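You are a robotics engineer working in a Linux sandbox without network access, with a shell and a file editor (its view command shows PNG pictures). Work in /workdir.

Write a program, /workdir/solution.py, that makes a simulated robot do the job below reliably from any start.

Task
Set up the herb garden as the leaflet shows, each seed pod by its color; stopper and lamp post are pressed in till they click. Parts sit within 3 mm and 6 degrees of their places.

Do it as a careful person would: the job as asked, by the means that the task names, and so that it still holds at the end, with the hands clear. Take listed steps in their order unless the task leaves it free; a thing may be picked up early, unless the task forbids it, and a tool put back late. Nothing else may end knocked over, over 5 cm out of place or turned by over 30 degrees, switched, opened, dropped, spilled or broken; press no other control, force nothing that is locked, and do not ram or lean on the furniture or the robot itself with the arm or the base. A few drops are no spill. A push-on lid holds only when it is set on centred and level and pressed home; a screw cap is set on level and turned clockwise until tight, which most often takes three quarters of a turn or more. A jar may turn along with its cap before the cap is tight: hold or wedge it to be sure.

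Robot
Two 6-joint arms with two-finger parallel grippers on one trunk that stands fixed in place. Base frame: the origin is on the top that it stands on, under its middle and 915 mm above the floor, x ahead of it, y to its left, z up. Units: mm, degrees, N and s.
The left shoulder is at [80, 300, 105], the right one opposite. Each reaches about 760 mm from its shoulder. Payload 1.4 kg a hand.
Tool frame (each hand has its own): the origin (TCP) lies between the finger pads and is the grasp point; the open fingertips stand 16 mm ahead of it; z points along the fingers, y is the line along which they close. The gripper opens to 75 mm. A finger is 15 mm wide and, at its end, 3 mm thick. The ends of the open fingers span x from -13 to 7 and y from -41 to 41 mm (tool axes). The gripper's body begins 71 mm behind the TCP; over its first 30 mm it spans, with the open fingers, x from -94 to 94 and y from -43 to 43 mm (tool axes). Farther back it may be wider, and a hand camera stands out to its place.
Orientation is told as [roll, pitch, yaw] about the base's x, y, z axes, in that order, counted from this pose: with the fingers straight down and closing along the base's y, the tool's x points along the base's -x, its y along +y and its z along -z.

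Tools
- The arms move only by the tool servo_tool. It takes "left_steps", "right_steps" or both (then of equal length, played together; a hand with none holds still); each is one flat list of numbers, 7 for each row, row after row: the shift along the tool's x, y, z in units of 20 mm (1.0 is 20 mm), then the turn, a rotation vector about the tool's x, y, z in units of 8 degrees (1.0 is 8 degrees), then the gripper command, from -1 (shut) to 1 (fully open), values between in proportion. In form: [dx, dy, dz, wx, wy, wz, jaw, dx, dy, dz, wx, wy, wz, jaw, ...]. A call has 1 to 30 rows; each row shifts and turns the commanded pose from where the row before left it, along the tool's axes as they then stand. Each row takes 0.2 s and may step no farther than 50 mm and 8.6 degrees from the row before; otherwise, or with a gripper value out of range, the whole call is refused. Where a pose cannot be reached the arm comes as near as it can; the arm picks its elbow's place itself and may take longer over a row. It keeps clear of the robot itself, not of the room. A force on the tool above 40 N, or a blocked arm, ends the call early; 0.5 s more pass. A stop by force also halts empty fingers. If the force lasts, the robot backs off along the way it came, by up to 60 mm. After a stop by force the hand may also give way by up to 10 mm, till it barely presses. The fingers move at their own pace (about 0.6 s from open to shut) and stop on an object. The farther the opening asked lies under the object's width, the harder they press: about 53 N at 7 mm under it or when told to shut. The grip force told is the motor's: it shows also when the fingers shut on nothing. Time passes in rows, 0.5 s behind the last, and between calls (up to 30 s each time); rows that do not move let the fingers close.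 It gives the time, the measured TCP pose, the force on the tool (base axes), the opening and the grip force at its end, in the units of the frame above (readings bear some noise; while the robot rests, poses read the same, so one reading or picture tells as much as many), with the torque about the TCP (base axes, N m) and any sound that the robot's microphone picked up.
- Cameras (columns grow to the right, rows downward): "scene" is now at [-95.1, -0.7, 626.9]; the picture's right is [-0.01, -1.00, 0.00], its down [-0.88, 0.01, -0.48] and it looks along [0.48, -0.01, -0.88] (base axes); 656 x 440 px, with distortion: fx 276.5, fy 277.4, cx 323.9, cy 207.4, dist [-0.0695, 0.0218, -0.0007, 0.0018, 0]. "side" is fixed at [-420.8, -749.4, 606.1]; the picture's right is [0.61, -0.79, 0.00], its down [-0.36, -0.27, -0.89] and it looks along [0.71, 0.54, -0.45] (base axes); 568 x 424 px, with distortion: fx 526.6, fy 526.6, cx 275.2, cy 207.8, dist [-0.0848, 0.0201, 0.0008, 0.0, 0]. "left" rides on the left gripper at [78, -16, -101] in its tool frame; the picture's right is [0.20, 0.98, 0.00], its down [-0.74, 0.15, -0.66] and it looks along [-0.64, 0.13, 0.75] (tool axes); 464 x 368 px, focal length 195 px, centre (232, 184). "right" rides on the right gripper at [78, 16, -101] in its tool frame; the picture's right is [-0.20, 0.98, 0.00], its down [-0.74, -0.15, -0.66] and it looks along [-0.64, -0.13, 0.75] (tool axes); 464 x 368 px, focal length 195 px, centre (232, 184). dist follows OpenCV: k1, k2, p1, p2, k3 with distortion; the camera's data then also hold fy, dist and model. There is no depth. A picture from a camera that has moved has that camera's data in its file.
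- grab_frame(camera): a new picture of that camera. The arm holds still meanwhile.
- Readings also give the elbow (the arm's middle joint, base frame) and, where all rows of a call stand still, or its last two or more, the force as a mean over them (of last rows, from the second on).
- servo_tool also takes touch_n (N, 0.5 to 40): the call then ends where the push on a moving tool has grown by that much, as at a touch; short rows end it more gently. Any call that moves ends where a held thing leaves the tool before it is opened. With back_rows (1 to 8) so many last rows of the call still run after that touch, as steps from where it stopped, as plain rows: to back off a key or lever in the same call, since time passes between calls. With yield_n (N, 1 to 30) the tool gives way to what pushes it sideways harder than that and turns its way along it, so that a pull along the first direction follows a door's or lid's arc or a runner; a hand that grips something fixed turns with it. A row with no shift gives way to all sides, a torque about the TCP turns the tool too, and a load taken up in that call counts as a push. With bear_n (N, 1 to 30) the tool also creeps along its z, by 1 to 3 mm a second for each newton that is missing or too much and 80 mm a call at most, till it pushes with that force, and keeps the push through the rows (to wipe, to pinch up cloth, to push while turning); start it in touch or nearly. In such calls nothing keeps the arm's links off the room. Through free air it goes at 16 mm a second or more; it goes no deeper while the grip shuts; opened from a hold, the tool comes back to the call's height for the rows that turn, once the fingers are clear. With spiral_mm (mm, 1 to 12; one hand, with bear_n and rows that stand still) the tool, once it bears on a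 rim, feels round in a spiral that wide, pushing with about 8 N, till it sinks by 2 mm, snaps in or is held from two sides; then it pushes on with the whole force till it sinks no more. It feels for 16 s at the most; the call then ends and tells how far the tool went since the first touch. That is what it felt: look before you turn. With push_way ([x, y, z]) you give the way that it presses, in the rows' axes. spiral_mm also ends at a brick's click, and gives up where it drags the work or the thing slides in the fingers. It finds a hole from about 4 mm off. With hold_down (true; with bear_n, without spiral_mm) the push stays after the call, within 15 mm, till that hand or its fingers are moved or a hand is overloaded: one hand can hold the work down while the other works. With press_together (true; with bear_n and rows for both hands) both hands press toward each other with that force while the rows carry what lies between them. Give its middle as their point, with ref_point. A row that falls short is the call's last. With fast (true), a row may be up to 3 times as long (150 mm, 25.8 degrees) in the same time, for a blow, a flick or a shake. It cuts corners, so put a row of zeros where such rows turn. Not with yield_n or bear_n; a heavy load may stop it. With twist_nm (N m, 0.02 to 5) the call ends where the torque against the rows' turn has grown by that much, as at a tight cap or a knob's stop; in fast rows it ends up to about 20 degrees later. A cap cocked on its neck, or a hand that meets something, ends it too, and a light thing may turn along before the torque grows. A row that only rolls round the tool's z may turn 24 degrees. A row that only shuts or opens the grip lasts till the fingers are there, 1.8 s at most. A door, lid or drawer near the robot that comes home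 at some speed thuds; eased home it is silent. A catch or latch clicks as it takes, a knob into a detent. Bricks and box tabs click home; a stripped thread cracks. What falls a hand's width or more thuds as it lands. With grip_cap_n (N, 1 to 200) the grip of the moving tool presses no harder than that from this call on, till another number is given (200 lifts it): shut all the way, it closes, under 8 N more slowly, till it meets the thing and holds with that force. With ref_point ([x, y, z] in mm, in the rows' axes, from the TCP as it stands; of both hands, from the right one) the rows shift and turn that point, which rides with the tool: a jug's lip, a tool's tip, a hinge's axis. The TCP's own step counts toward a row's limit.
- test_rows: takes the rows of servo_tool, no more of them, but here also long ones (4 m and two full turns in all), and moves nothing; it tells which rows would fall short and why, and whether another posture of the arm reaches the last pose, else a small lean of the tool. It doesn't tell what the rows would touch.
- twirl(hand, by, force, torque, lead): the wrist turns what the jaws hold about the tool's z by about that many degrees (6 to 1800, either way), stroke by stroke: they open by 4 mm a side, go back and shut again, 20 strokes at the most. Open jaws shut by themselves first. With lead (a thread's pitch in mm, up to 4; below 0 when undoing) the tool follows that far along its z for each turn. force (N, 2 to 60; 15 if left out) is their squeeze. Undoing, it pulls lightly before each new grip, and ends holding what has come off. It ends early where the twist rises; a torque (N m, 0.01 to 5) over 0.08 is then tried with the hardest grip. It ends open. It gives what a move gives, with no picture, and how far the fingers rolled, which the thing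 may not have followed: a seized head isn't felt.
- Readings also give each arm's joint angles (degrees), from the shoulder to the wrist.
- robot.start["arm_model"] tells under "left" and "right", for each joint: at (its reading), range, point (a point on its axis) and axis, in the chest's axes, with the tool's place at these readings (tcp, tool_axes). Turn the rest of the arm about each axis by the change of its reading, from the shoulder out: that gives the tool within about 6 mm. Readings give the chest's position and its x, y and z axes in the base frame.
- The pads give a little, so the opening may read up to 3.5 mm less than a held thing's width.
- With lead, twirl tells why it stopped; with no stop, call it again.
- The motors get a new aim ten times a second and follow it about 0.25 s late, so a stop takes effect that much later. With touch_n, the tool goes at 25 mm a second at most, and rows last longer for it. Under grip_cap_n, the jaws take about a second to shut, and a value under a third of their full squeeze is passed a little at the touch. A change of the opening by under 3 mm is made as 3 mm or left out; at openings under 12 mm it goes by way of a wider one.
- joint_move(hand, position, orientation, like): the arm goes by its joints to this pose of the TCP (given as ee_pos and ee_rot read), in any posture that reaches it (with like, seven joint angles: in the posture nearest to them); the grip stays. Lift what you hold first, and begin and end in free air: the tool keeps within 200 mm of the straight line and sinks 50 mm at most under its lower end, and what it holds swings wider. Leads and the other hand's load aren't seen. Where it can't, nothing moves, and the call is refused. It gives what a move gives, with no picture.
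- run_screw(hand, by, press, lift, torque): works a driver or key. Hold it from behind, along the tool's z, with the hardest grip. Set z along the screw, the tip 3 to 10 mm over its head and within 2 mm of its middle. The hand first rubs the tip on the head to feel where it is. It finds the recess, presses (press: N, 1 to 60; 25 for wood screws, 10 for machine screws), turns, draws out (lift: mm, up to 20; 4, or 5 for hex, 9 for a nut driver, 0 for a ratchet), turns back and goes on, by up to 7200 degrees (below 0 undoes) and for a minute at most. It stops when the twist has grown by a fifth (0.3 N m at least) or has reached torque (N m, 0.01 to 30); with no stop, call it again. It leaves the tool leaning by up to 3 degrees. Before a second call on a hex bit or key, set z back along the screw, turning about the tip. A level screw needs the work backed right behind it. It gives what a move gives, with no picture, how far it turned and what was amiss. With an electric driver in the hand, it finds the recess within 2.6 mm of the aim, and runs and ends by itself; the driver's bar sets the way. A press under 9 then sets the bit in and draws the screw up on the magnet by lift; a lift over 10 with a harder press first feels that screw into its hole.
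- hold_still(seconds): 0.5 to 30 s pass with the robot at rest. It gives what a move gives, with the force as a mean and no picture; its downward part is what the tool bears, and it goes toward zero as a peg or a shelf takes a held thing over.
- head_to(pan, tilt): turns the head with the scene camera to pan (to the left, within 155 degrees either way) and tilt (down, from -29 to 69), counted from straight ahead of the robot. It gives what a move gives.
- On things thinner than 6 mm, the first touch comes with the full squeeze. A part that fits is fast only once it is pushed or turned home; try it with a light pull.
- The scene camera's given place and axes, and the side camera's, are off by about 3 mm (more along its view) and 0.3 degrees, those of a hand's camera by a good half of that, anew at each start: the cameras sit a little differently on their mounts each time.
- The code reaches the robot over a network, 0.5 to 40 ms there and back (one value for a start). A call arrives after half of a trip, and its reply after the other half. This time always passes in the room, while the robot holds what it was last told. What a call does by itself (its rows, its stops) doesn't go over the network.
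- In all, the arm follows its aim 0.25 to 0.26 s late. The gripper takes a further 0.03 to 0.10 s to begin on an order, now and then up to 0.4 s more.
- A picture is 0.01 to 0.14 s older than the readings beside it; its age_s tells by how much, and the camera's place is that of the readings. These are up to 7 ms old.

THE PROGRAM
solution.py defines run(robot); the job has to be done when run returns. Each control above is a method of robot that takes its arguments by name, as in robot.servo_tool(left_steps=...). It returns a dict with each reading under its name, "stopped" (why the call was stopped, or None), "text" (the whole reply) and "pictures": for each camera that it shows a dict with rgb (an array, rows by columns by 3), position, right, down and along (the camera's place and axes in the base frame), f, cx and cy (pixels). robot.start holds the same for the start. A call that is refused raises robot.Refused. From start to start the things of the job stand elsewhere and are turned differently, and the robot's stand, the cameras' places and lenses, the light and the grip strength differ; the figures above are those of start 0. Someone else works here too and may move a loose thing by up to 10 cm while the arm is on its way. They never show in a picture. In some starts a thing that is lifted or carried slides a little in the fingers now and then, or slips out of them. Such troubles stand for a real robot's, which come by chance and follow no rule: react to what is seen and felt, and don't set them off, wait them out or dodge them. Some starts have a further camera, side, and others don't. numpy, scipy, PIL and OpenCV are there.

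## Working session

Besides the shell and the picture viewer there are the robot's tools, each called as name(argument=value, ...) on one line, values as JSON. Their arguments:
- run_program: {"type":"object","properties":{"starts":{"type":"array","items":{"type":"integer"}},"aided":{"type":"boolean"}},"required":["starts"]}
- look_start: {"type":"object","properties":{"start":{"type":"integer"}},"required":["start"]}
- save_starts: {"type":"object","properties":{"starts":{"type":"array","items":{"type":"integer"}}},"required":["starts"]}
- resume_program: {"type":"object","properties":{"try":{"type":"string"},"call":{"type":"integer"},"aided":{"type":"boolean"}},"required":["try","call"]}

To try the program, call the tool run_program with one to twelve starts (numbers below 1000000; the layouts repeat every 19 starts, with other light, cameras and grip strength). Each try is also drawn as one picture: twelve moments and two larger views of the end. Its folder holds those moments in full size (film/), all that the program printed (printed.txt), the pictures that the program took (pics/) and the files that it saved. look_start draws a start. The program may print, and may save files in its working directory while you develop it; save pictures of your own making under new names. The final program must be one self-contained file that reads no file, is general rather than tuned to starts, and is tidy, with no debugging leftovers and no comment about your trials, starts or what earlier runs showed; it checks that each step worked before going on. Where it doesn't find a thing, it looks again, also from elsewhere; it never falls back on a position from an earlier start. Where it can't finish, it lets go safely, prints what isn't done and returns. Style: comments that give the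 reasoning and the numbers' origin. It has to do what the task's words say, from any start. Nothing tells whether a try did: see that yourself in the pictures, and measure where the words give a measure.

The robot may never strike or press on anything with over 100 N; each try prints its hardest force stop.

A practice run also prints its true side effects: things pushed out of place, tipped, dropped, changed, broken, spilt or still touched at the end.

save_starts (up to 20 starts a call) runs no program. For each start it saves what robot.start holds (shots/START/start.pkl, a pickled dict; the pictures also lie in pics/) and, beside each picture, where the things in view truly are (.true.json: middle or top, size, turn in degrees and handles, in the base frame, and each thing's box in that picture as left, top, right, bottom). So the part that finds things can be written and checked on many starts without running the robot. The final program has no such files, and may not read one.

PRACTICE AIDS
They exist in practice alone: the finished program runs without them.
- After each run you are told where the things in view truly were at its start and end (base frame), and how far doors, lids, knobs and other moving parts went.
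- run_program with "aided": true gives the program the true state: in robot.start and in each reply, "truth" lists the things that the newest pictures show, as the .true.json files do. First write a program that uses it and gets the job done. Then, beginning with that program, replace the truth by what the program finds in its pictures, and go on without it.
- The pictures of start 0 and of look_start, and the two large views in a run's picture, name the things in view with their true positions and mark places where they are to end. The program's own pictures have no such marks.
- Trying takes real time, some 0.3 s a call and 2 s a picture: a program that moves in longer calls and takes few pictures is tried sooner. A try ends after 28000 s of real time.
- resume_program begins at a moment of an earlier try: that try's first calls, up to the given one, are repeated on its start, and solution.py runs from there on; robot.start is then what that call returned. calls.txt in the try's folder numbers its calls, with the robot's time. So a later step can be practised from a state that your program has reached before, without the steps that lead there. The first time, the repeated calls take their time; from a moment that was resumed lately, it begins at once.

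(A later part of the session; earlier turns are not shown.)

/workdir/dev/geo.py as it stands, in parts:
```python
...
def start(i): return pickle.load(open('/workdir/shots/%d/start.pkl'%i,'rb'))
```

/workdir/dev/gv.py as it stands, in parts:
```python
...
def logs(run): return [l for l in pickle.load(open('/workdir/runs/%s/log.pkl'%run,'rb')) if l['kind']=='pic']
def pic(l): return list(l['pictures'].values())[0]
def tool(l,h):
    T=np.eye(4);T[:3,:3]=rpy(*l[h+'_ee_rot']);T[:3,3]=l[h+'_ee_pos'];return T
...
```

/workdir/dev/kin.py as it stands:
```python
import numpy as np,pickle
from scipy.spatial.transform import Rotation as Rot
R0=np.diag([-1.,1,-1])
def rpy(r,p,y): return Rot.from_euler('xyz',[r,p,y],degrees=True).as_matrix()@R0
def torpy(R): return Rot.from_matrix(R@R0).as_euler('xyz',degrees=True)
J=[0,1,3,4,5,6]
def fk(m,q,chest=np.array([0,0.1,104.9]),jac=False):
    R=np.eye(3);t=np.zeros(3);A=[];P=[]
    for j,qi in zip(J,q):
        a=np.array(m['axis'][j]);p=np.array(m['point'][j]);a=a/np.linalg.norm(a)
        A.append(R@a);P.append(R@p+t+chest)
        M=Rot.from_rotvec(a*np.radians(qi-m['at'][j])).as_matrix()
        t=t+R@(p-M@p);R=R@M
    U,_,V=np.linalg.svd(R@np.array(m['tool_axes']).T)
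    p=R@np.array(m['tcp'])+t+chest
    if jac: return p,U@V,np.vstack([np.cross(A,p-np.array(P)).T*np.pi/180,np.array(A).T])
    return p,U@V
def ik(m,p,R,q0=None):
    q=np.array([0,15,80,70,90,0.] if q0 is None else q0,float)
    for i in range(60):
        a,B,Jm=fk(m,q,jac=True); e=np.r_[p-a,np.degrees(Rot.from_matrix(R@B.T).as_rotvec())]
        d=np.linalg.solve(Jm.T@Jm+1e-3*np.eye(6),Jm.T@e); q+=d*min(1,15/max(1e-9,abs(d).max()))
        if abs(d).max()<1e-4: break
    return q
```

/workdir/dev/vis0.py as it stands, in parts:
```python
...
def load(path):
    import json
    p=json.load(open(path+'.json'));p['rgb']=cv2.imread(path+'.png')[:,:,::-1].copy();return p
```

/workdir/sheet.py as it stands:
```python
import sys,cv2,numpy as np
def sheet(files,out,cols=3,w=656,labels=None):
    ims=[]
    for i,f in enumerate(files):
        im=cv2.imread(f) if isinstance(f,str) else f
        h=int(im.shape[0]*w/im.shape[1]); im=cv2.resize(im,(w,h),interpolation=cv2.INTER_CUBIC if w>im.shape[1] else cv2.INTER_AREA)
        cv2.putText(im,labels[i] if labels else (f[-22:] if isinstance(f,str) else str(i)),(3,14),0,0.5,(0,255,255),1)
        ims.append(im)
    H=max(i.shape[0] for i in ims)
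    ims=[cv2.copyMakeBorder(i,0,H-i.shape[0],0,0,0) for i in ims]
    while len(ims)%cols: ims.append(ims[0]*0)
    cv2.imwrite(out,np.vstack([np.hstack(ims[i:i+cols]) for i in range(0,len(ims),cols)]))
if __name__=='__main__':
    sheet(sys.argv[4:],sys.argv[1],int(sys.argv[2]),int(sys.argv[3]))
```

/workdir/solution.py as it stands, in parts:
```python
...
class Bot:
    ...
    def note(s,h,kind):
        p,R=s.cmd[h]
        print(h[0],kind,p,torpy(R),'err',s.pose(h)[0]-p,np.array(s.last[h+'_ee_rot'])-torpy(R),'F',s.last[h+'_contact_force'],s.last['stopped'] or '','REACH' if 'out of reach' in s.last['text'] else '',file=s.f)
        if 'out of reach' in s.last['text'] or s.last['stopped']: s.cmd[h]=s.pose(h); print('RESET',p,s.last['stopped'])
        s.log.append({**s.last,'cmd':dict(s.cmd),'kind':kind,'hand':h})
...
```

View /workdir/start0/pics/000_scene.png

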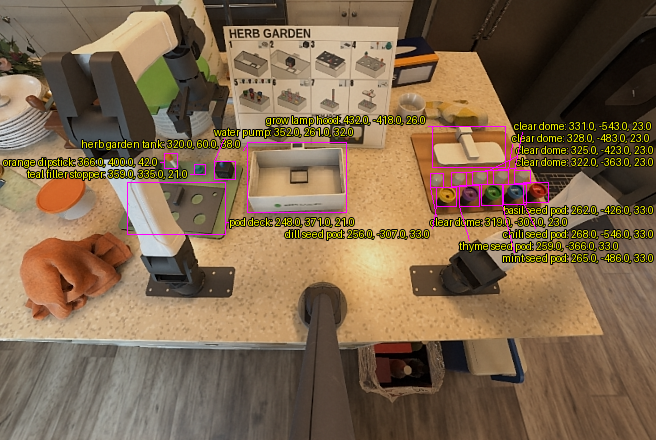

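View /workdir/start0/pics/000_side.png

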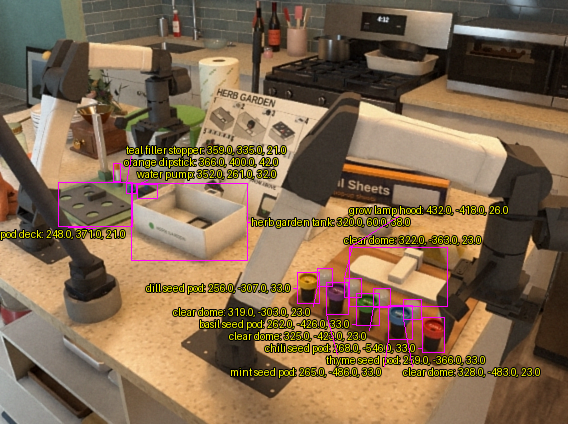

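```bash
cd /workdir; cat > dev/t1.py <<'E'
from gv import *
L=logs('006_start0')
ids=[1,3,6,9,11,17,20,25,27,30,33,36,39,40,42,47]
sheet([pic(L[i])['rgb'][::-1,::-1,::-1].copy() for i in ids],'/workdir/v/a.png',4,464,[str(i)+str(np.round(L[i][L[i]['hand']+'_ee_pos'])) for i in ids])
E
cd dev; python t1.py; cat ../shots/0/pics/000_scene.true.json | head -c 1500; python -c "
import pickle
s=pickle.load(open('/workdir/shots/0/start.pkl','rb'))
print(s.keys()); print(s['arm_model']['left'])
for g in ['tank','mat','board']:
    P,T=pickle.load(open('fit_%s.pkl'%g,'rb')); 
    import calib
    print(g,{k:round(v,2) for k,v in P.items() if abs(v-calib.P0.get(k,0))>1e-6})
"
```

```text
{"time_s": 0.0, "things": [{"name": "herb garden tank", "centre": [320.0, 60.0, 38.0], "size": [230.0, 165.0, 76.0], "yaw": -88.0, "tilt": 0, "foot_top_z": [0.0, 76.0], "box": [247, 142, 346, 212]}, {"name": "water pump", "centre": [352.0, 261.0, 32.0], "size": [40.0, 34.0, 46.0], "yaw": -96.0, "tilt": 0, "foot_top_z": [9.0, 55.0], "box": [214, 161, 235, 179]}, {"name": "pod deck", "centre": [248.0, 371.0, 21.0], "size": [220.0, 130.0, 23.0], "yaw": -96.0, "tilt": 0, "foot_top_z": [9.0, 32.0], "box": [127, 182, 225, 234]}, {"name": "basil seed pod", "centre": [262.0, -426.0, 33.0], "size": [38.0, 38.0, 47.0], "yaw": -87.0, "tilt": 0, "foot_top_z": [9.0, 56.0], "box": [481, 184, 503, 205]}, {"name": "clear dome", "centre": [319.0, -303.0, 23.0], "size": [30.0, 30.0, 28.0], "yaw": -87.0, "tilt": 0, "foot_top_z": [9.0, 37.0], "box": [430, 173, 443, 187]}, {"name": "chili seed pod", "centre": [268.0, -546.0, 33.0], "size": [38.0, 38.0, 47.0], "yaw": -87.0, "tilt": 0, "foot_top_z": [9.0, 56.0], "box": [523, 182, 548, 202]}, {"name": "clear dome", "centre": [322.0, -363.0, 23.0], "size": [30.0, 30.0, 28.0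], "yaw": -87.0, "tilt": 0, "foot_top_z": [9.0, 37.0], "box": [451, 172, 466, 186]}, {"name": "dill seed pod", "centre": [256.0, -307.0, 33.0], "size": [38.0, 38.0, 47.0], "yaw": -87.0, "tilt": 0, "foot_top_z": [9.0, 56.0], "box": [436, 187, 456, 206]}, {"name": "clear dome", "centre": [325.0, -423.0, 23.0], "size": [30.0, 30.0, 28.0], "yaw": -87.0, "tilt": 0, "foot_top_z": [9.0, 3dict_keys(['stopped', 'text', 't', 'left_ee_pos', 'left_ee_rot', 'left_contact_force', 'left_moment', 'left_width', 'left_grasp_force', 'left_joint angles', 'left_elbow', 'right_ee_pos', 'right_ee_rot', 'right_contact_force', 'right_moment', 'right_width', 'right_grasp_force', 'right_joint angles', 'right_elbow', 'chest position', 'chest axes', 'head pan, tilt', 'pictures', 'arm_model'])
{'at': [0.49, 25.21, 0.0, 76.23, 79.24, 89.29, 0.71], 'range': [[-148.0, 173.0], [-88.0, 118.0], [0.0, 0.0], [2.0, 175.0], [-88.0, 88.0], [2.0, 178.0], [-118.0, 118.0]], 'point': [[60.0, 300.0, -40.9], [80.0, 299.8, 0.0], [80.0, 299.8, 0.0], [192.4, 298.8, 238.9], [444.5, 296.7, 249.1], [483.1, 296.4, 174.6], [443.2, 296.3, 139.8]], 'axis': [[0.0, 0.0, -1.0], [0.0086, 1.0, 0.0], [0.0, 0.0, 0.0], [0.0086, 1.0, 0.0], [0.0086, 1.0, 0.0], [0.9999, -0.0086, -0.0119], [0.012, 0.0123, 0.9999]], 'slides': [False, False, False, False, False, False, False], 'tcp': [397.6, 294.5, 9.4], 'tool_axes': [[-0.9999, -0.0038, 0.012], [-0.0039, 0.9999, -0.0123], [-0.012, -0.0123, -0.9999]]}
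tank {'tA': np.float64(69.43), 'tW': np.float64(2.84), 'cx': np.float64(29.26), 'ca': np.float64(16.67), 'cb': np.float64(20.92), 'cw': np.float64(3.09), 'cz': np.float64(13.22), 'fz': np.float64(8.28), 'sx': np.float64(82.35), 'sa': np.float64(11.81), 'sb': np.float64(17.07), 'sz': np.float64(75.38), 'ha': np.float64(6.98), 'hb': np.float64(11.95), 'mx': 31, 'mA': 108, 'mB': 140, 'oy': 110, 'bA': 133, 'bB': 149, 'lx': 112, 'ax0': 15}
mat {'dT': np.float64(5.01), 'f1': np.float64(-30.32), 'f2': np.float64(70.19), 'b1': np.float64(25.9), 'b2': np.float64(45.16), 'hr': np.float64(15.26), 's1': np.float64(44.02), 's2': np.float64(88.31), 'sr': np.float64(10.67), 'd1': np.float64(43.96), 'd2': np.float64(-88.1), 'dr': np.float64(5.25), 'fx': np.float64(25.69), 'fa': np.float64(24.1), 'fb': np.float64(4.34), 'mx': np.float64(35.9), 'my': np.float64(0.07), 'mA': np.float64(110.06), 'mB': np.float64(139.93), 'mR': np.float64(14.47), 'mZ': np.float64(8.26), 'px': np.float64(114.18), 'py': np.float64(-100.09), 'pa': np.float64(16.68), 'pb': np.float64(19.71), 'ph': np.float64(33.63), 'pbev': np.float64(2.64), 'nr': np.float64(5.07), 'nbev': np.float64(1.83), 'nx': np.float64(-0.52), 'kx': np.float64(114.1), 'ky': np.float64(-24.94), 'kr': np.float64(13.08), 'kz0': np.float64(6.3), 'kz1': np.float64(9.91), 'kn': np.float64(7.84), 'kp': np.float64(8.83), 'kH': np.float64(22.79), 'ix': np.float64(113.92), 'iy': np.float64(40.05), 'ir': np.float64(8.02), 'iz': np.float64(49.94), 'irod': np.float64(4.32), 'ihr': np.float64(10.88), 'ihz': np.float64(18.19), 'ox': np.float64(114.12), 'oy': np.float64(110.33), 'oa': np.float64(7.06), 'ob': np.float64(11.47), 'oH': np.float64(201.37), 'oha': np.float64(12.54), 'ohb': np.float64(17.4), 'ohz': np.float64(24.55), 'bA': 133, 'bB': 149, 'lx':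 112, 'ax0': 15}
board {'mx': 31, 'mA': 108, 'mB': 140, 'oy': 110, 'bmx': np.float64(105.22), 'bmy': np.float64(0.04), 'bA': np.float64(135.17), 'bB': np.float64(150.05), 'bR': np.float64(14.93), 'bZ': np.float64(7.19), 'gr': np.float64(19.13), 'gz': np.float64(33.2), 'gi': np.float64(15.43), 'g0': np.float64(12.06), 'g1': np.float64(14.08), 'gH': np.float64(46.55), 'gj': np.float64(44.76), 'ex': np.float64(63.05), 'er': np.float64(14.93), 'eH': np.float64(28.32), 'ebev': np.float64(10.18), 'lx': np.float64(112.06), 'ly': np.float64(0.08), 'la': np.float64(37.59), 'lb': np.float64(100.0), 'lR': np.float64(19.85), 'lz': np.float64(11.05), 'lbev': np.float64(1.64), 'ax0': np.float64(11.69), 'ab': np.float64(15.07), 'az': np.float64(26.32), 'kka': np.float64(12.06), 'kkb': np.float64(17.27), 'kkz': np.float64(33.86), 'kkx': np.float64(104.84)}
```

View /workdir/v/a.png

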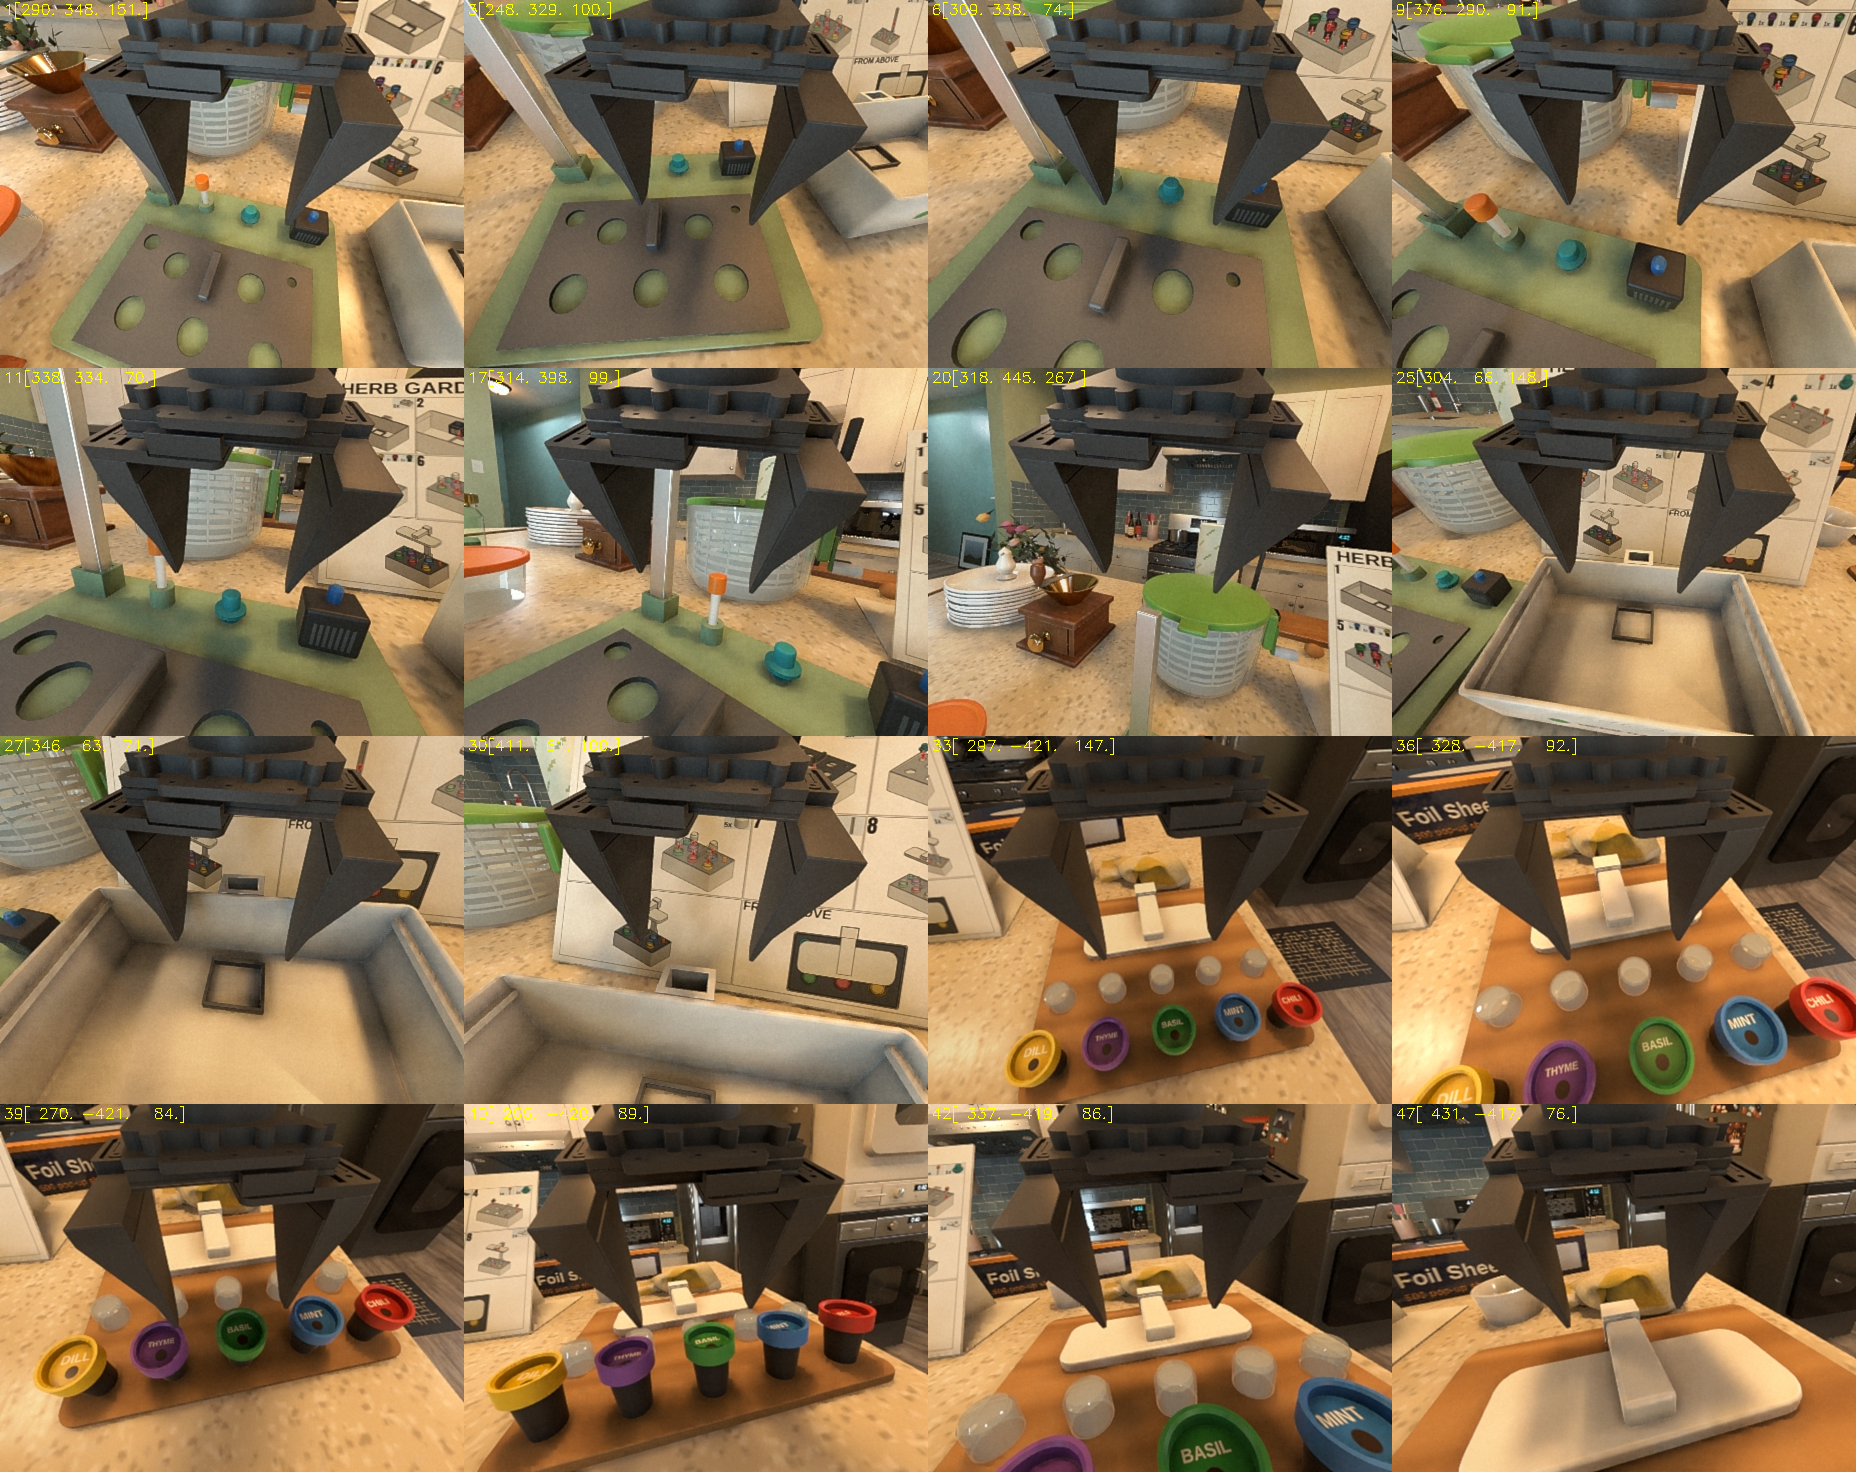

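```bash
mkdir -p /workdir/src && cd /workdir/src && cat > a_geometry.py <<'E'
"""Sets up the herb garden: pump, deck, dipstick, stopper, pods, domes, post, hood.

The arms' readings are millimetres and degrees off, and the fits are about a
millimetre, so the cameras do the measuring. Every thing is a few simple blocks
whose outlines are fitted to the edges in the pictures. One Kalman filter keeps
the poses of all things, hands and cameras, so that a held part is known relative
to its seat. Each part is then looked at, gripped, lined up over its seat, lowered
by feel, let go and looked at again.

Units are mm, degrees and N. Poses are 4 x 4 matrices. A thing's own frame has its
origin in the middle of its foot, x toward its back, y to its left and z up.
"""
import itertools

import cv2
import numpy as np
from scipy.spatial import ConvexHull
from scipy.spatial.transform import Rotation

UP = np.array([0., 0., 1.])
HAND_DOWN = np.diag([-1., 1., -1., 1.])  # the tool's axes at roll = pitch = yaw = 0
inv = np.linalg.inv


# ------------------------------------------------------------------ geometry

def length(v):
    return np.linalg.norm(v, axis=-1)


def unit(v):
    return v / np.maximum(length(v), 1e-9)[..., None]


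def frame(place=(0, 0, 0), turn=(0, 0, 0)):
    """The pose at a place, turned by a rotation vector."""
    pose = np.eye(4)
    pose[:3, :3] = cv2.Rodrigues(np.radians(np.array(turn, float)))[0]
    pose[:3, 3] = place
    return pose


def flat(x=0, y=0, z=0, yaw=0):
    return frame((x, y, z), (0, 0, yaw))


def from_axes(place, axes):
    """The pose with these three axes, which may be rounded."""
    u, _, vt = np.linalg.svd(np.transpose(axes))
    pose = frame(place)
    pose[:3, :3] = u @ vt
    return pose


def six(pose):
    """Place and rotation vector of a pose, or of each of a stack of poses."""
    turn = Rotation.from_matrix(pose[..., :3, :3]).as_rotvec(degrees=True)
    return np.concatenate([pose[..., :3, 3], turn], -1)


def nudge(step):
    """The inverse of six()."""
    return frame(step[:3], step[3:])


def at(pose, points):
    """Points of a frame, told in the frame that its pose is given in."""
    points = np.asarray(points, float)
    moved = points @ np.swapaxes(pose[..., :3, :3], -1, -2)
    return moved + (pose[..., None, :3, 3] if points.ndim > 1 else pose[..., :3, 3])


def skew(v):
    return np.array([[0, -v[2], v[1]], [v[2], 0, -v[0]], [-v[1], v[0], 0]])


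def adjoint(pose):
    """Turns a small step of a frame into the same motion told in the outer frame."""
    turn = pose[:3, :3]
    return np.block([[turn, np.radians(skew(pose[:3, 3]) @ turn)], [0 * turn, turn]])


def yaw_of(pose):
    return np.degrees(np.arctan2(pose[1, 0], pose[0, 0]))


def tilt_of(pose):
    return np.degrees(np.arccos(np.clip(pose[2, 2], -1, 1)))


def wrap(angle, period=360):
    return (angle + period / 2) % period - period / 2


def raised(pose, height):
    return flat(z=height) @ pose


def hand_pose(place, yaw, lean):
    """A hand that heads along yaw, its fingers leaning forward from straight down."""
    return flat(*place, yaw) @ frame(turn=(0, -lean, 0)) @ HAND_DOWN
E
cat > e_arm.py <<'E'


# ---------------------------------------------------------------------- arms

class Arm:
    """One arm's kinematics and motions, in terms of the poses that it reads."""

    JOINTS = [0, 1, 3, 4, 5, 6]  # the third of the seven told joints does not exist
    # Friction holds each joint this far behind its command (measured by sweeps).
    SLACK = np.array([.4, 1.2, .9, .95, .9, .65])
    MARGIN = 2.5  # kept from each joint's limit, so that the slack fits in

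    def __init__(self, robot, side):
        self.robot, self.side = robot, side
        model = robot.start['arm_model'][side]
        chest = from_axes(robot.start['chest position'], robot.start['chest axes'])
        self.zero = np.array(model['at'])[self.JOINTS]
        self.low, self.high = (np.array(model['range'])[self.JOINTS] + [self.MARGIN, -self.MARGIN]).T
        self.axes = unit(np.array(model['axis'])[self.JOINTS]) @ chest[:3, :3].T
        self.pivots = at(chest, np.array(model['point'])[self.JOINTS])
        self.tool = chest @ from_axes(model['tcp'], model['tool_axes'])
        self.twists = np.zeros((6, 4, 4))
        for twist, axis, pivot in zip(self.twists, self.axes, self.pivots):
            twist[:3] = np.c_[skew(axis), np.cross(pivot, axis)]
        self.joints = self.zero
        self.take(robot.start)
        self.aim = self.pose  # the commanded pose, which the rows step on from
        self.jaw = 1.

    def take(self, reply):
        """Notes the readings of a reply."""
        turn = Rotation.from_euler('xyz', reply[self.side + '_ee_rot'], degrees=True)
        self.settle(frame(reply[self.side + '_ee_pos'], turn.as_rotvec(degrees=True)) @ HAND_DOWN)
        self.width = reply[self.side + '_width']
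        self.force = np.array(reply[self.side + '_contact_force'])

    def settle(self, pose):
        """Notes the read pose. The joint angles follow from it finer than they are told."""
        self.pose = pose
        self.joints = self.solve(pose, limited=False)[0]

    def forward(self, joints):
        """Tool poses, Jacobians and pivots for one set or a stack of joint angles."""
        angle = np.radians(joints - self.zero)[..., None, None]
        turns = np.eye(4) + np.sin(angle) * self.twists + (1 - np.cos(angle)) * (self.twists @ self.twists)
        links = np.stack(list(itertools.accumulate(np.moveaxis(turns, -3, 0), np.matmul)), -3)
        pose = links[..., 5, :, :] @ self.tool
        axes = (links[..., :3, :3] @ self.axes[..., None])[..., 0]
        pivots = (links[..., :3, :3] @ self.pivots[..., None])[..., 0] + links[..., :3, 3]
        shifts = np.radians(np.cross(axes, pose[..., None, :3, 3] - pivots))
        return pose, np.swapaxes(np.concatenate([shifts, axes], -1), -1, -2), pivots

    def solve(self, poses, limited=True):
        """Joint angles for one pose or a stack, and by how much they miss (mm + degrees).

        At a joint's limit the place is kept and the orientation gives way.
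        """
        goals = poses.reshape(-1, 4, 4)
        joints = np.tile(self.joints, (len(goals), 1))
        if limited:
            # Start from the elbow-up posture that is turned toward the goal.
            wrists = at(goals, at(inv(self.tool), self.pivots[5])) - self.pivots[0]
            bearing = np.degrees(np.arctan2(wrists[:, 1], wrists[:, 0]))
            heading = np.degrees(np.arctan2(-goals[:, 0, 1], goals[:, 1, 1]))
            joints[:] = [0, 15, 70, 55, 90, 0]
            joints[:, 0], joints[:, 5] = -bearing, np.clip(wrap(heading - bearing), -100, 100)
        low, high = (self.low, self.high) if limited else (-360, 360)
        weight = np.array([1, 1, 1, .5, .5, .5])
        for _ in range(40):
            pose, jacobian, _ = self.forward(joints)
            error = six(goals @ inv(pose))
            error[:, :3] = goals[:, :3, 3] - pose[:, :3, 3]
            step = np.zeros_like(joints)
            for _ in range(2):
                free = ~((joints <= low) & (step < 0) | (joints >= high) & (step > 0))
                rows = jacobian * weight[:, None] * free[:, None]
                normal = rows.swapaxes(1, 2) @ rows + 1e-3 * np.eye(6)
                step = np.linalg.solve(normal, rows.swapaxes(1, 2) @ (error * weight)[..., None])[..., 0]
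            joints = np.clip(joints + step * 15 / np.maximum(abs(step).max(1), 15)[:, None], low, high)
            if abs(step).max() < .003:
                break
        miss = length(error[:, :3]) + length(error[:, 3:])
        return joints.reshape(poses.shape[:-2] + (6,)), miss.reshape(poses.shape[:-2])

    def line(self, start, end, step):
        """Joint angles along a straight line between two poses, without its start."""
        way = six(inv(start) @ end)
        count = int(max(length(way[:3]) / step, length(way[3:]) / 4)) + 1
        return self.solve(np.array([start @ nudge(way * (i + 1) / count) for i in range(count)]))[0]

    def sweep(self, start, end):
        """Joint angles from one posture to another, easing in and out."""
        way = self.forward(np.linspace(start, end, 9))[0]
        steps = six(inv(way[:-1]) @ way[1:])
        count = int(max(length(steps[:, :3]).sum() / 25, length(steps[:, 3:]).sum() / 4.5)) + 2
        share = (1 - np.cos(np.linspace(0, np.pi, count + 1)[1:, None])) / 2
        return start + share * (end - start)

    def follow(self, path, **options):
        """Moves through joint angles, leading each joint by its slack."""
        lead = self.solve(self.aim, limited=False)[0] - self.joints
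        orders, before = [], self.joints
        for joints in path:
            change = joints - before
            # A joint that hardly moves keeps the lead that it has.
            lead = lead + (np.sign(change) * self.SLACK - lead) * np.clip(abs(change) / .1, 0, 1)
            orders.append(joints + lead)
            before = joints
        return self.command(self.forward(np.array(orders))[0], **options)

    def command(self, poses, **options):
        """Sends the commanded pose through these poses, and returns the last reply."""
        rows, aims, aim = [], [], self.aim
        for pose in poses:
            # A row may step 50 mm and 8.6 degrees at most.
            way = six(inv(aim) @ pose)
            for left in range(int(max(length(way[:3]) / 48, length(way[3:]) / 8.3)) + 1, 0, -1):
                step = six(inv(aim) @ pose) / left
                aim = aim @ nudge(step)
                rows.append([*step[:3] / 20, *step[3:] / 8, self.jaw])
                aims.append(aim)
        for first in range(0, len(rows), 30):
            steps = np.ravel(rows[first:first + 30]).tolist()
            reply = self.robot.servo_tool(**{self.side + '_steps': steps}, **options)
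            self.take(reply)
            self.aim = aims[:first + 30][-1]
            if reply['stopped'] or 'out of reach' in reply['text']:
                self.aim = self.pose  # the robot goes on from where it has got to
            if reply['stopped']:
                break
        return reply

    def grip(self, opening, **options):
        """Moves the fingers toward an opening in mm."""
        self.jaw = float(np.clip(opening / 37.5 - 1, -1, 1))
        return self.command([self.aim], **options)
E
cd /workdir; cat > dev/hook.py <<'E'


# ---- development hook (not part of the final program)
import pickle as _pickle, time as _time
np.set_printoptions(precision=1, suppress=True, linewidth=170)
_out = None
def note(*a):
    print(*a, file=_out, flush=True)
class _Rec:
    def __init__(s, robot):
        s.r = robot; s.start = robot.start; s.Refused = robot.Refused; s.n = 0
        s.f = open('log.pkl', 'wb'); s.dump('start', {}, robot.start)
    def dump(s, name, k, r):
        r = dict(r)
        if r.get('pictures'):
            r['pictures'] = {c: {**p, 'rgb': cv2.imencode('.png', p['rgb'])[1]} for c, p in r['pictures'].items()}
        _pickle.dump((name, k, r), s.f); s.f.flush()
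    def __getattr__(s, name):
        def call(**k):
            r = getattr(s.r, name)(**k); s.n += 1; s.dump(name, k, r); return r
        return call
_run = run
def run(robot):
    global _out, REC
    _out = open('out.txt', 'w'); REC = _Rec(robot); t = _time.time(); c = _time.process_time()
    try: _run(REC)
    finally: print('calls', REC.n, 'real %.0f cpu %.0f' % (_time.time() - t, _time.process_time() - c))
E
cat > dev/survey.py <<'E'
def run(robot):
    arms={s:Arm(robot,s) for s in ('left','right')}
    for s,a in arms.items():
        sg=1 if s=='left' else -1
        out=a.pose[:2,3]-a.pivots[0,:2]; b=np.degrees(np.arctan2(out[1],out[0]))
        def post(b): return a.solve(hand_pose((*(a.pivots[0,:2]+300*np.array([np.cos(np.radians(b)),np.sin(np.radians(b))])),300),b,40))
        q1,m1=post(b);q2,m2=post(85*sg)
        a.follow(np.r_[a.sweep(a.joints,q1),a.sweep(q1,q2)]); note(s,q2,m2,a.joints-q2)
    for pan in (20,-20):
        robot.head_to(pan=pan,tilt=52); robot.grab_frame(camera='scene')
    for s,a,L in (('left',arms['left'],[((230,370,290),0,30),((250,330,160),-10,15),((270,90,170),-20,15)]),('right',arms['right'],[((250,-420,260),0,30),((290,-420,140),0,12),((250,-10,170),20,20)])):
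        for p,y,l in L:
            q,m=a.solve(hand_pose(p,y,l)); r=a.follow(a.sweep(a.joints,q)); note(s,m,a.joints-q,a.pose[:3,3]-p,r['stopped'])
            robot.grab_frame(camera=s)
        if s=='left':
            q,m=a.solve(hand_pose((250,330,200),0,30)); a.follow(a.sweep(a.joints,q))
E
cat src/a_geometry.py src/e_arm.py dev/survey.py dev/hook.py > solution.py
python - <<'E'
import pickle,numpy as np,time
exec(open('/workdir/solution.py').read())
class R: start=pickle.load(open('/workdir/shots/0/start.pkl','rb'))
for s in ('left','right'):
    a=Arm(R,s); print(a.joints,a.zero)
    for p,y,l in [((230,370,290),0,30),((250,330,160),-10,15),((270,90,170),-20,15),((86,599,300),85,40)] if s=='left' else [((250,-420,260),0,30),((290,-420,140),0,12),((250,-10,170),20,20)]:
        t=time.time();print(a.solve(hand_pose(p,y,l)),time.time()-t)
E
```

```text
[ 0.5 25.2 76.2 79.3 89.3  0.7] [ 0.5 25.2 76.2 79.2 89.3  0.7]
(array([-28.2, -27.3,  88. ,  85.5,  77.5, -23.6]), array(7.2)) 0.0022172927856445312
(array([ -9. , -20.7, 112.6,  73.9,  85.2, -18.4]), array(0.)) 0.004210233688354492
(array([45.1,  2.4, 91.1, 72.9, 96.3, 24.3]), array(0.)) 0.0009095668792724609
(array([-85. ,  -9.9,  77.9,  72. ,  90. ,  -0. ]), array(0.)) 0.001262664794921875
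[-62.5  22.3  79.6  78.2  90.5 -61.5] [-62.5  22.3  79.6  78.1  90.5 -61.5]
(array([-39.7, -16.4,  87.7,  84.7,  71.4, -35.7]), array(0.)) 0.0022144317626953125
(array([-26.7,  -4. , 104.1,  69.2,  84.6, -26.2]), array(0.)) 0.0015842914581298828
(array([ 58.3,  10.1,  82.8,  71.2, 102.3,  36.6]), array(0.)) 0.005421876907348633
```

```bash
cd /workdir; python - <<'E'
s=open('src/e_arm.py').read()
s=s.replace("""            joints[:, 0], joints[:, 5] = -bearing, np.clip(wrap(heading - bearing), -100, 100)
""","""            joints[:, 0] = bearing * self.axes[0, 2]
            joints[:, 5] = np.clip(wrap(bearing - heading), -100, 100) * (self.axes[5] @ self.tool[:3, 2])
""")
open('src/e_arm.py','w').write(s)
E
cat src/a_geometry.py src/e_arm.py dev/survey.py dev/hook.py > solution.py
python - <<'E'
import pickle,numpy as np,time
exec(open('/workdir/solution.py').read())
class R: start=pickle.load(open('/workdir/shots/0/start.pkl','rb'))
for s in ('left','right'):
    a=Arm(R,s); print(a.axes[0],a.axes[5]@a.tool[:3,2])
    for p,y,l in [((230,370,290),0,30),((250,330,160),-10,15)] if s=='left' else [((250,-420,260),0,30),((250,-10,170),20,20)]:
        t=time.time();print(a.solve(hand_pose(p,y,l)),time.time()-t)
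E
sed -i 's/((230,370,290),0,30)/((230,360,270),0,35)/' dev/survey.py; cat src/a_geometry.py src/e_arm.py dev/survey.py dev/hook.py > solution.py
```

```text
[ 0.  0. -1.] -0.9999999994531966
(array([-28.2, -27.3,  88. ,  85.5,  77.5, -23.6]), array(7.2)) 0.0020258426666259766
(array([ -9. , -20.7, 112.6,  73.9,  85.2, -18.4]), array(0.)) 0.0012462139129638672
[0. 0. 1.] 0.9999999991547536
(array([-39.7, -16.4,  87.7,  84.7,  71.4, -35.7]), array(0.)) 0.0010724067687988281
(array([ 58.3,  10.1,  82.8,  71.2, 102.3,  36.6]), array(0.)) 0.0008518695831298828
```

run_program(starts=[1,40004,900009], aided=true)

```text
start 1: the program ran to its end; ended at 39 s after 20 calls; force stops 0; side effects: none; picture: runs/008_start1/film.png
truly, at the start (base frame, mm): herb garden tank middle [315.0, 49.0, 38.0], turned -92.0 degrees; water pump middle [379.0, 249.0, 32.0], turned -89.0 degrees; pod deck middle [263.0, 347.0, 21.0], turned -89.0 degrees; basil seed pod middle [250.0, -423.0, 33.0], turned -93.0 degrees; clear dome middle [319.0, -306.0, 23.0], turned -93.0 degrees; chili seed pod middle [243.0, -543.0, 33.0], turned -93.0 degrees; clear dome middle [315.0, -366.0, 23.0], turned -93.0 degrees; dill seed pod middle [256.0, -303.0, 33.0], turned -93.0 degrees; clear dome middle [312.0, -426.0, 23.0], turned -93.0 degrees; thyme seed pod middle [253.0, -363.0, 33.0], turned -93.0 degrees; clear dome middle [309.0, -486.0, 23.0], turned -93.0 degrees; mint seed pod middle [246.0, -483.0, 33.0], turned -93.0 degrees; clear dome middle [306.0, -546.0, 23.0], turned -93.0 degrees; orange dipstick middle [376.0, 389.0, 42.0], turned -89.0 degrees; grow lamp hood middle [420.0, -432.0, 26.0], turned -93.0 degrees; teal filler stopper middle [378.0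, 324.0, 21.0], turned -89.0 degrees
truly, at the end (base frame, mm): herb garden tank middle [315.0, 49.0, 38.0], turned -92.0 degrees; water pump middle [379.0, 249.0, 32.0], turned -89.0 degrees; pod deck middle [263.0, 347.0, 21.0], turned -89.0 degrees; basil seed pod middle [250.0, -423.0, 33.0], turned -93.0 degrees; clear dome middle [319.0, -306.0, 23.0], turned -93.0 degrees; chili seed pod middle [243.0, -543.0, 33.0], turned -93.0 degrees; clear dome middle [315.0, -366.0, 23.0], turned -93.0 degrees; dill seed pod middle [256.0, -303.0, 33.0], turned -93.0 degrees; clear dome middle [312.0, -426.0, 23.0], turned -93.0 degrees; thyme seed pod middle [253.0, -363.0, 33.0], turned -93.0 degrees; clear dome middle [309.0, -486.0, 23.0], turned -93.0 degrees; mint seed pod middle [246.0, -483.0, 33.0], turned -93.0 degrees; clear dome middle [306.0, -546.0, 23.0], turned -93.0 degrees; orange dipstick middle [376.0, 389.0, 42.0], turned -89.0 degrees; grow lamp hood middle [420.0, -432.0, 26.0], turned -93.0 degrees; teal filler stopper middle [378.0, 324.0, 21.0], turned -89.0 degrees
calls 20 real 33 cpu 0

start 40004: the program ran to its end; ended at 39 s after 20 calls; force stops 0; side effects: none; picture: runs/008_start40004/film.png
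truly, at the start (base frame, mm): herb garden tank middle [288.0, 17.0, 38.0], turned -55.0 degrees; water pump middle [360.0, 246.0, 32.0], turned -94.0 degrees; pod deck middle [254.0, 354.0, 21.0], turned -94.0 degrees; basil seed pod middle [258.0, -419.0, 33.0], turned -87.0 degrees; clear dome middle [314.0, -296.0, 23.0], turned -87.0 degrees; chili seed pod middle [265.0, -539.0, 33.0], turned -87.0 degrees; clear dome middle [318.0, -356.0, 23.0], turned -87.0 degrees; dill seed pod middle [251.0, -299.0, 33.0], turned -87.0 degrees; clear dome middle [321.0, -415.0, 23.0], turned -87.0 degrees; thyme seed pod middle [255.0, -359.0, 33.0], turned -87.0 degrees; clear dome middle [324.0, -475.0, 23.0], turned -87.0 degrees; mint seed pod middle [262.0, -479.0, 33.0], turned -87.0 degrees; clear dome middle [328.0, -535.0, 23.0], turned -87.0 degrees; orange dipstick middle [371.0, 385.0, 42.0], turned -94.0 degrees; grow lamp hood middle [428.0, -409.0, 26.0], turned -87.0 degrees; teal filler stopper middle [366.0, 321.0, 21.0], turned -94.0 degrees
truly, at the end (base frame, mm): herb garden tank middle [288.0, 17.0, 38.0], turned -55.0 degrees; water pump middle [360.0, 246.0, 32.0], turned -94.0 degrees; pod deck middle [254.0, 354.0, 21.0], turned -94.0 degrees; basil seed pod middle [258.0, -419.0, 33.0], turned -87.0 degrees; clear dome middle [314.0, -296.0, 23.0], turned -87.0 degrees; chili seed pod middle [265.0, -539.0, 33.0], turned -87.0 degrees; clear dome middle [318.0, -356.0, 23.0], turned -87.0 degrees; dill seed pod middle [251.0, -299.0, 33.0], turned -87.0 degrees; clear dome middle [321.0, -415.0, 23.0], turned -87.0 degrees; thyme seed pod middle [255.0, -359.0, 33.0], turned -87.0 degrees; clear dome middle [324.0, -475.0, 23.0],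 turned -87.0 degrees; mint seed pod middle [262.0, -479.0, 33.0], turned -87.0 degrees; clear dome middle [328.0, -535.0, 23.0], turned -87.0 degrees; orange dipstick middle [371.0, 385.0, 42.0], turned -94.0 degrees; grow lamp hood middle [428.0, -409.0, 26.0], turned -87.0 degrees; teal filler stopper middle [366.0, 321.0, 21.0], turned -94.0 degrees
calls 20 real 33 cpu 0

start 900009: the program ran to its end; ended at 39 s after 20 calls; force stops 0; side effects: none; picture: runs/008_start900009/film.png
truly, at the start (base frame, mm): herb garden tank middle [330.0, 44.0, 38.0], turned -86.0 degrees; water pump middle [366.0, 260.0, 32.0], turned -93.0 degrees; pod deck middle [258.0, 366.0, 21.0], turned -93.0 degrees; basil seed pod middle [249.0, -427.0, 33.0], turned -82.0 degrees; clear dome middle [294.0, -299.0, 23.0], turned -82.0 degrees; chili seed pod middle [266.0, -546.0, 33.0], turned -82.0 degrees; clear dome middle [303.0, -359.0, 23.0], turned -82.0 degrees; dill seed pod middle [232.0, -308.0, 33.0], turned -82.0 degrees; clear dome middle [312.0, -418.0, 23.0], turned -82.0 degrees; thyme seed pod middle [241.0, -368.0, 33.0], turned -82.0 degrees; clear dome middle [320.0, -477.0, 23.0], turned -82.0 degrees; mint seed pod middle [258.0, -486.0, 33.0], turned -82.0 degrees; clear dome middle [329.0, -537.0, 23.0], turned -82.0 degrees; orange dipstick middle [374.0, 399.0, 42.0], turned -93.0 degrees; grow lamp hood middle [418.0, -403.0, 26.0], turned -82.0 degrees; teal filler stopper middle [370.0, 334.0, 21.0], turned -93.0 degrees
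truly, at the end (base frame, mm): herb garden tank middle [330.0, 44.0, 38.0], turned -86.0 degrees; water pump middle [366.0, 260.0, 32.0], turned -93.0 degrees; pod deck middle [258.0, 366.0, 21.0], turned -93.0 degrees; basil seed pod middle [249.0, -427.0, 33.0], turned -82.0 degrees; clear dome middle [294.0, -299.0, 23.0], turned -82.0 degrees; chili seed pod middle [266.0, -546.0, 33.0], turned -82.0 degrees; clear dome middle [303.0, -359.0, 23.0], turned -82.0 degrees; dill seed pod middle [232.0, -308.0, 33.0], turned -82.0 degrees; clear dome middle [312.0, -418.0, 23.0], turned -82.0 degrees; thyme seed pod middle [241.0, -368.0, 33.0], turned -82.0 degrees; clear dome middle [320.0, -477.0, 23.0], turned -82.0 degrees; mint seed pod middle [258.0, -486.0, 33.0], turned -82.0 degrees; clear dome middle [329.0, -537.0, 23.0], turned -82.0 degrees; orange dipstick middle [374.0, 399.0, 42.0], turned -93.0 degrees; grow lamp hood middle [418.0, -403.0, 26.0], turned -82.0 degrees; teal filler stopper middle [370.0, 334.0, 21.0], turned -93.0 degrees
calls 20 real 33 cpu 0
```

```bash
cd /workdir; cat runs/008_start1/out.txt; ls runs/008_start1/pics; python - <<'E'
import sys; sys.path.insert(0,'/workdir')
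from sheet import sheet
import glob,cv2
ims=[]
for s in (1,40004,900009):
    ims+=sorted(glob.glob('runs/008_start%d/pics/*scene.png'%s))[1:3]
sheet(ims,'v/a.png',2,800)
E
```

```text
left [-85.   -9.9  77.9  72.   90.   -0. ] 0.0017317299426844136 [-0.  -1.8  1.9 -0.6  1.5 -0.2]
right [-85.   -9.9  77.9  72.   90.   -0. ] 0.0017373826207827522 [ 0.3 -0.8 -0.2 -0.3 -0.3  0.5]
left 0.002981934217022677 [-1.1 -1.   0.4  0.2 -0.8 -0.9] [-3.8  0.1  0.9] None
left 4.463266884564905e-05 [ 0.5  1.4 -0.5  0.1  0.   0.4] [ 2.8 -1.4 -1.8] None
left 0.009770191578846281 [-0.3  0.4  0.3 -0.6 -0.1 -0.6] [ 2.5 -0.4 -3.1] None
right 0.0035215619178491087 [ 0.3 -0.7  0.3  0.2 -0.   0.2] [-1.9  3.4  0.9] None
right 0.00046094174210872753 [ 0.3  0.6 -0.3  0.3 -0.1  0.4] [ 1.1  1.3 -1.2] None
right 0.00523230086791803 [-0.2  0.6 -0.4  0.3 -0.  -0.3] [ 1.3 -0.2 -1.6] None
000_left.json
000_left.png
000_right.json
000_right.png
000_scene.json
000_scene.png
000_side.json
000_side.png
007_scene.json
007_scene.png
009_scene.json
009_scene.png
011_left.json
011_left.png
014_left.json
014_left.png
016_left.json
016_left.png
020_right.json
020_right.png
023_right.json
023_right.png
025_right.json
025_right.png
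```

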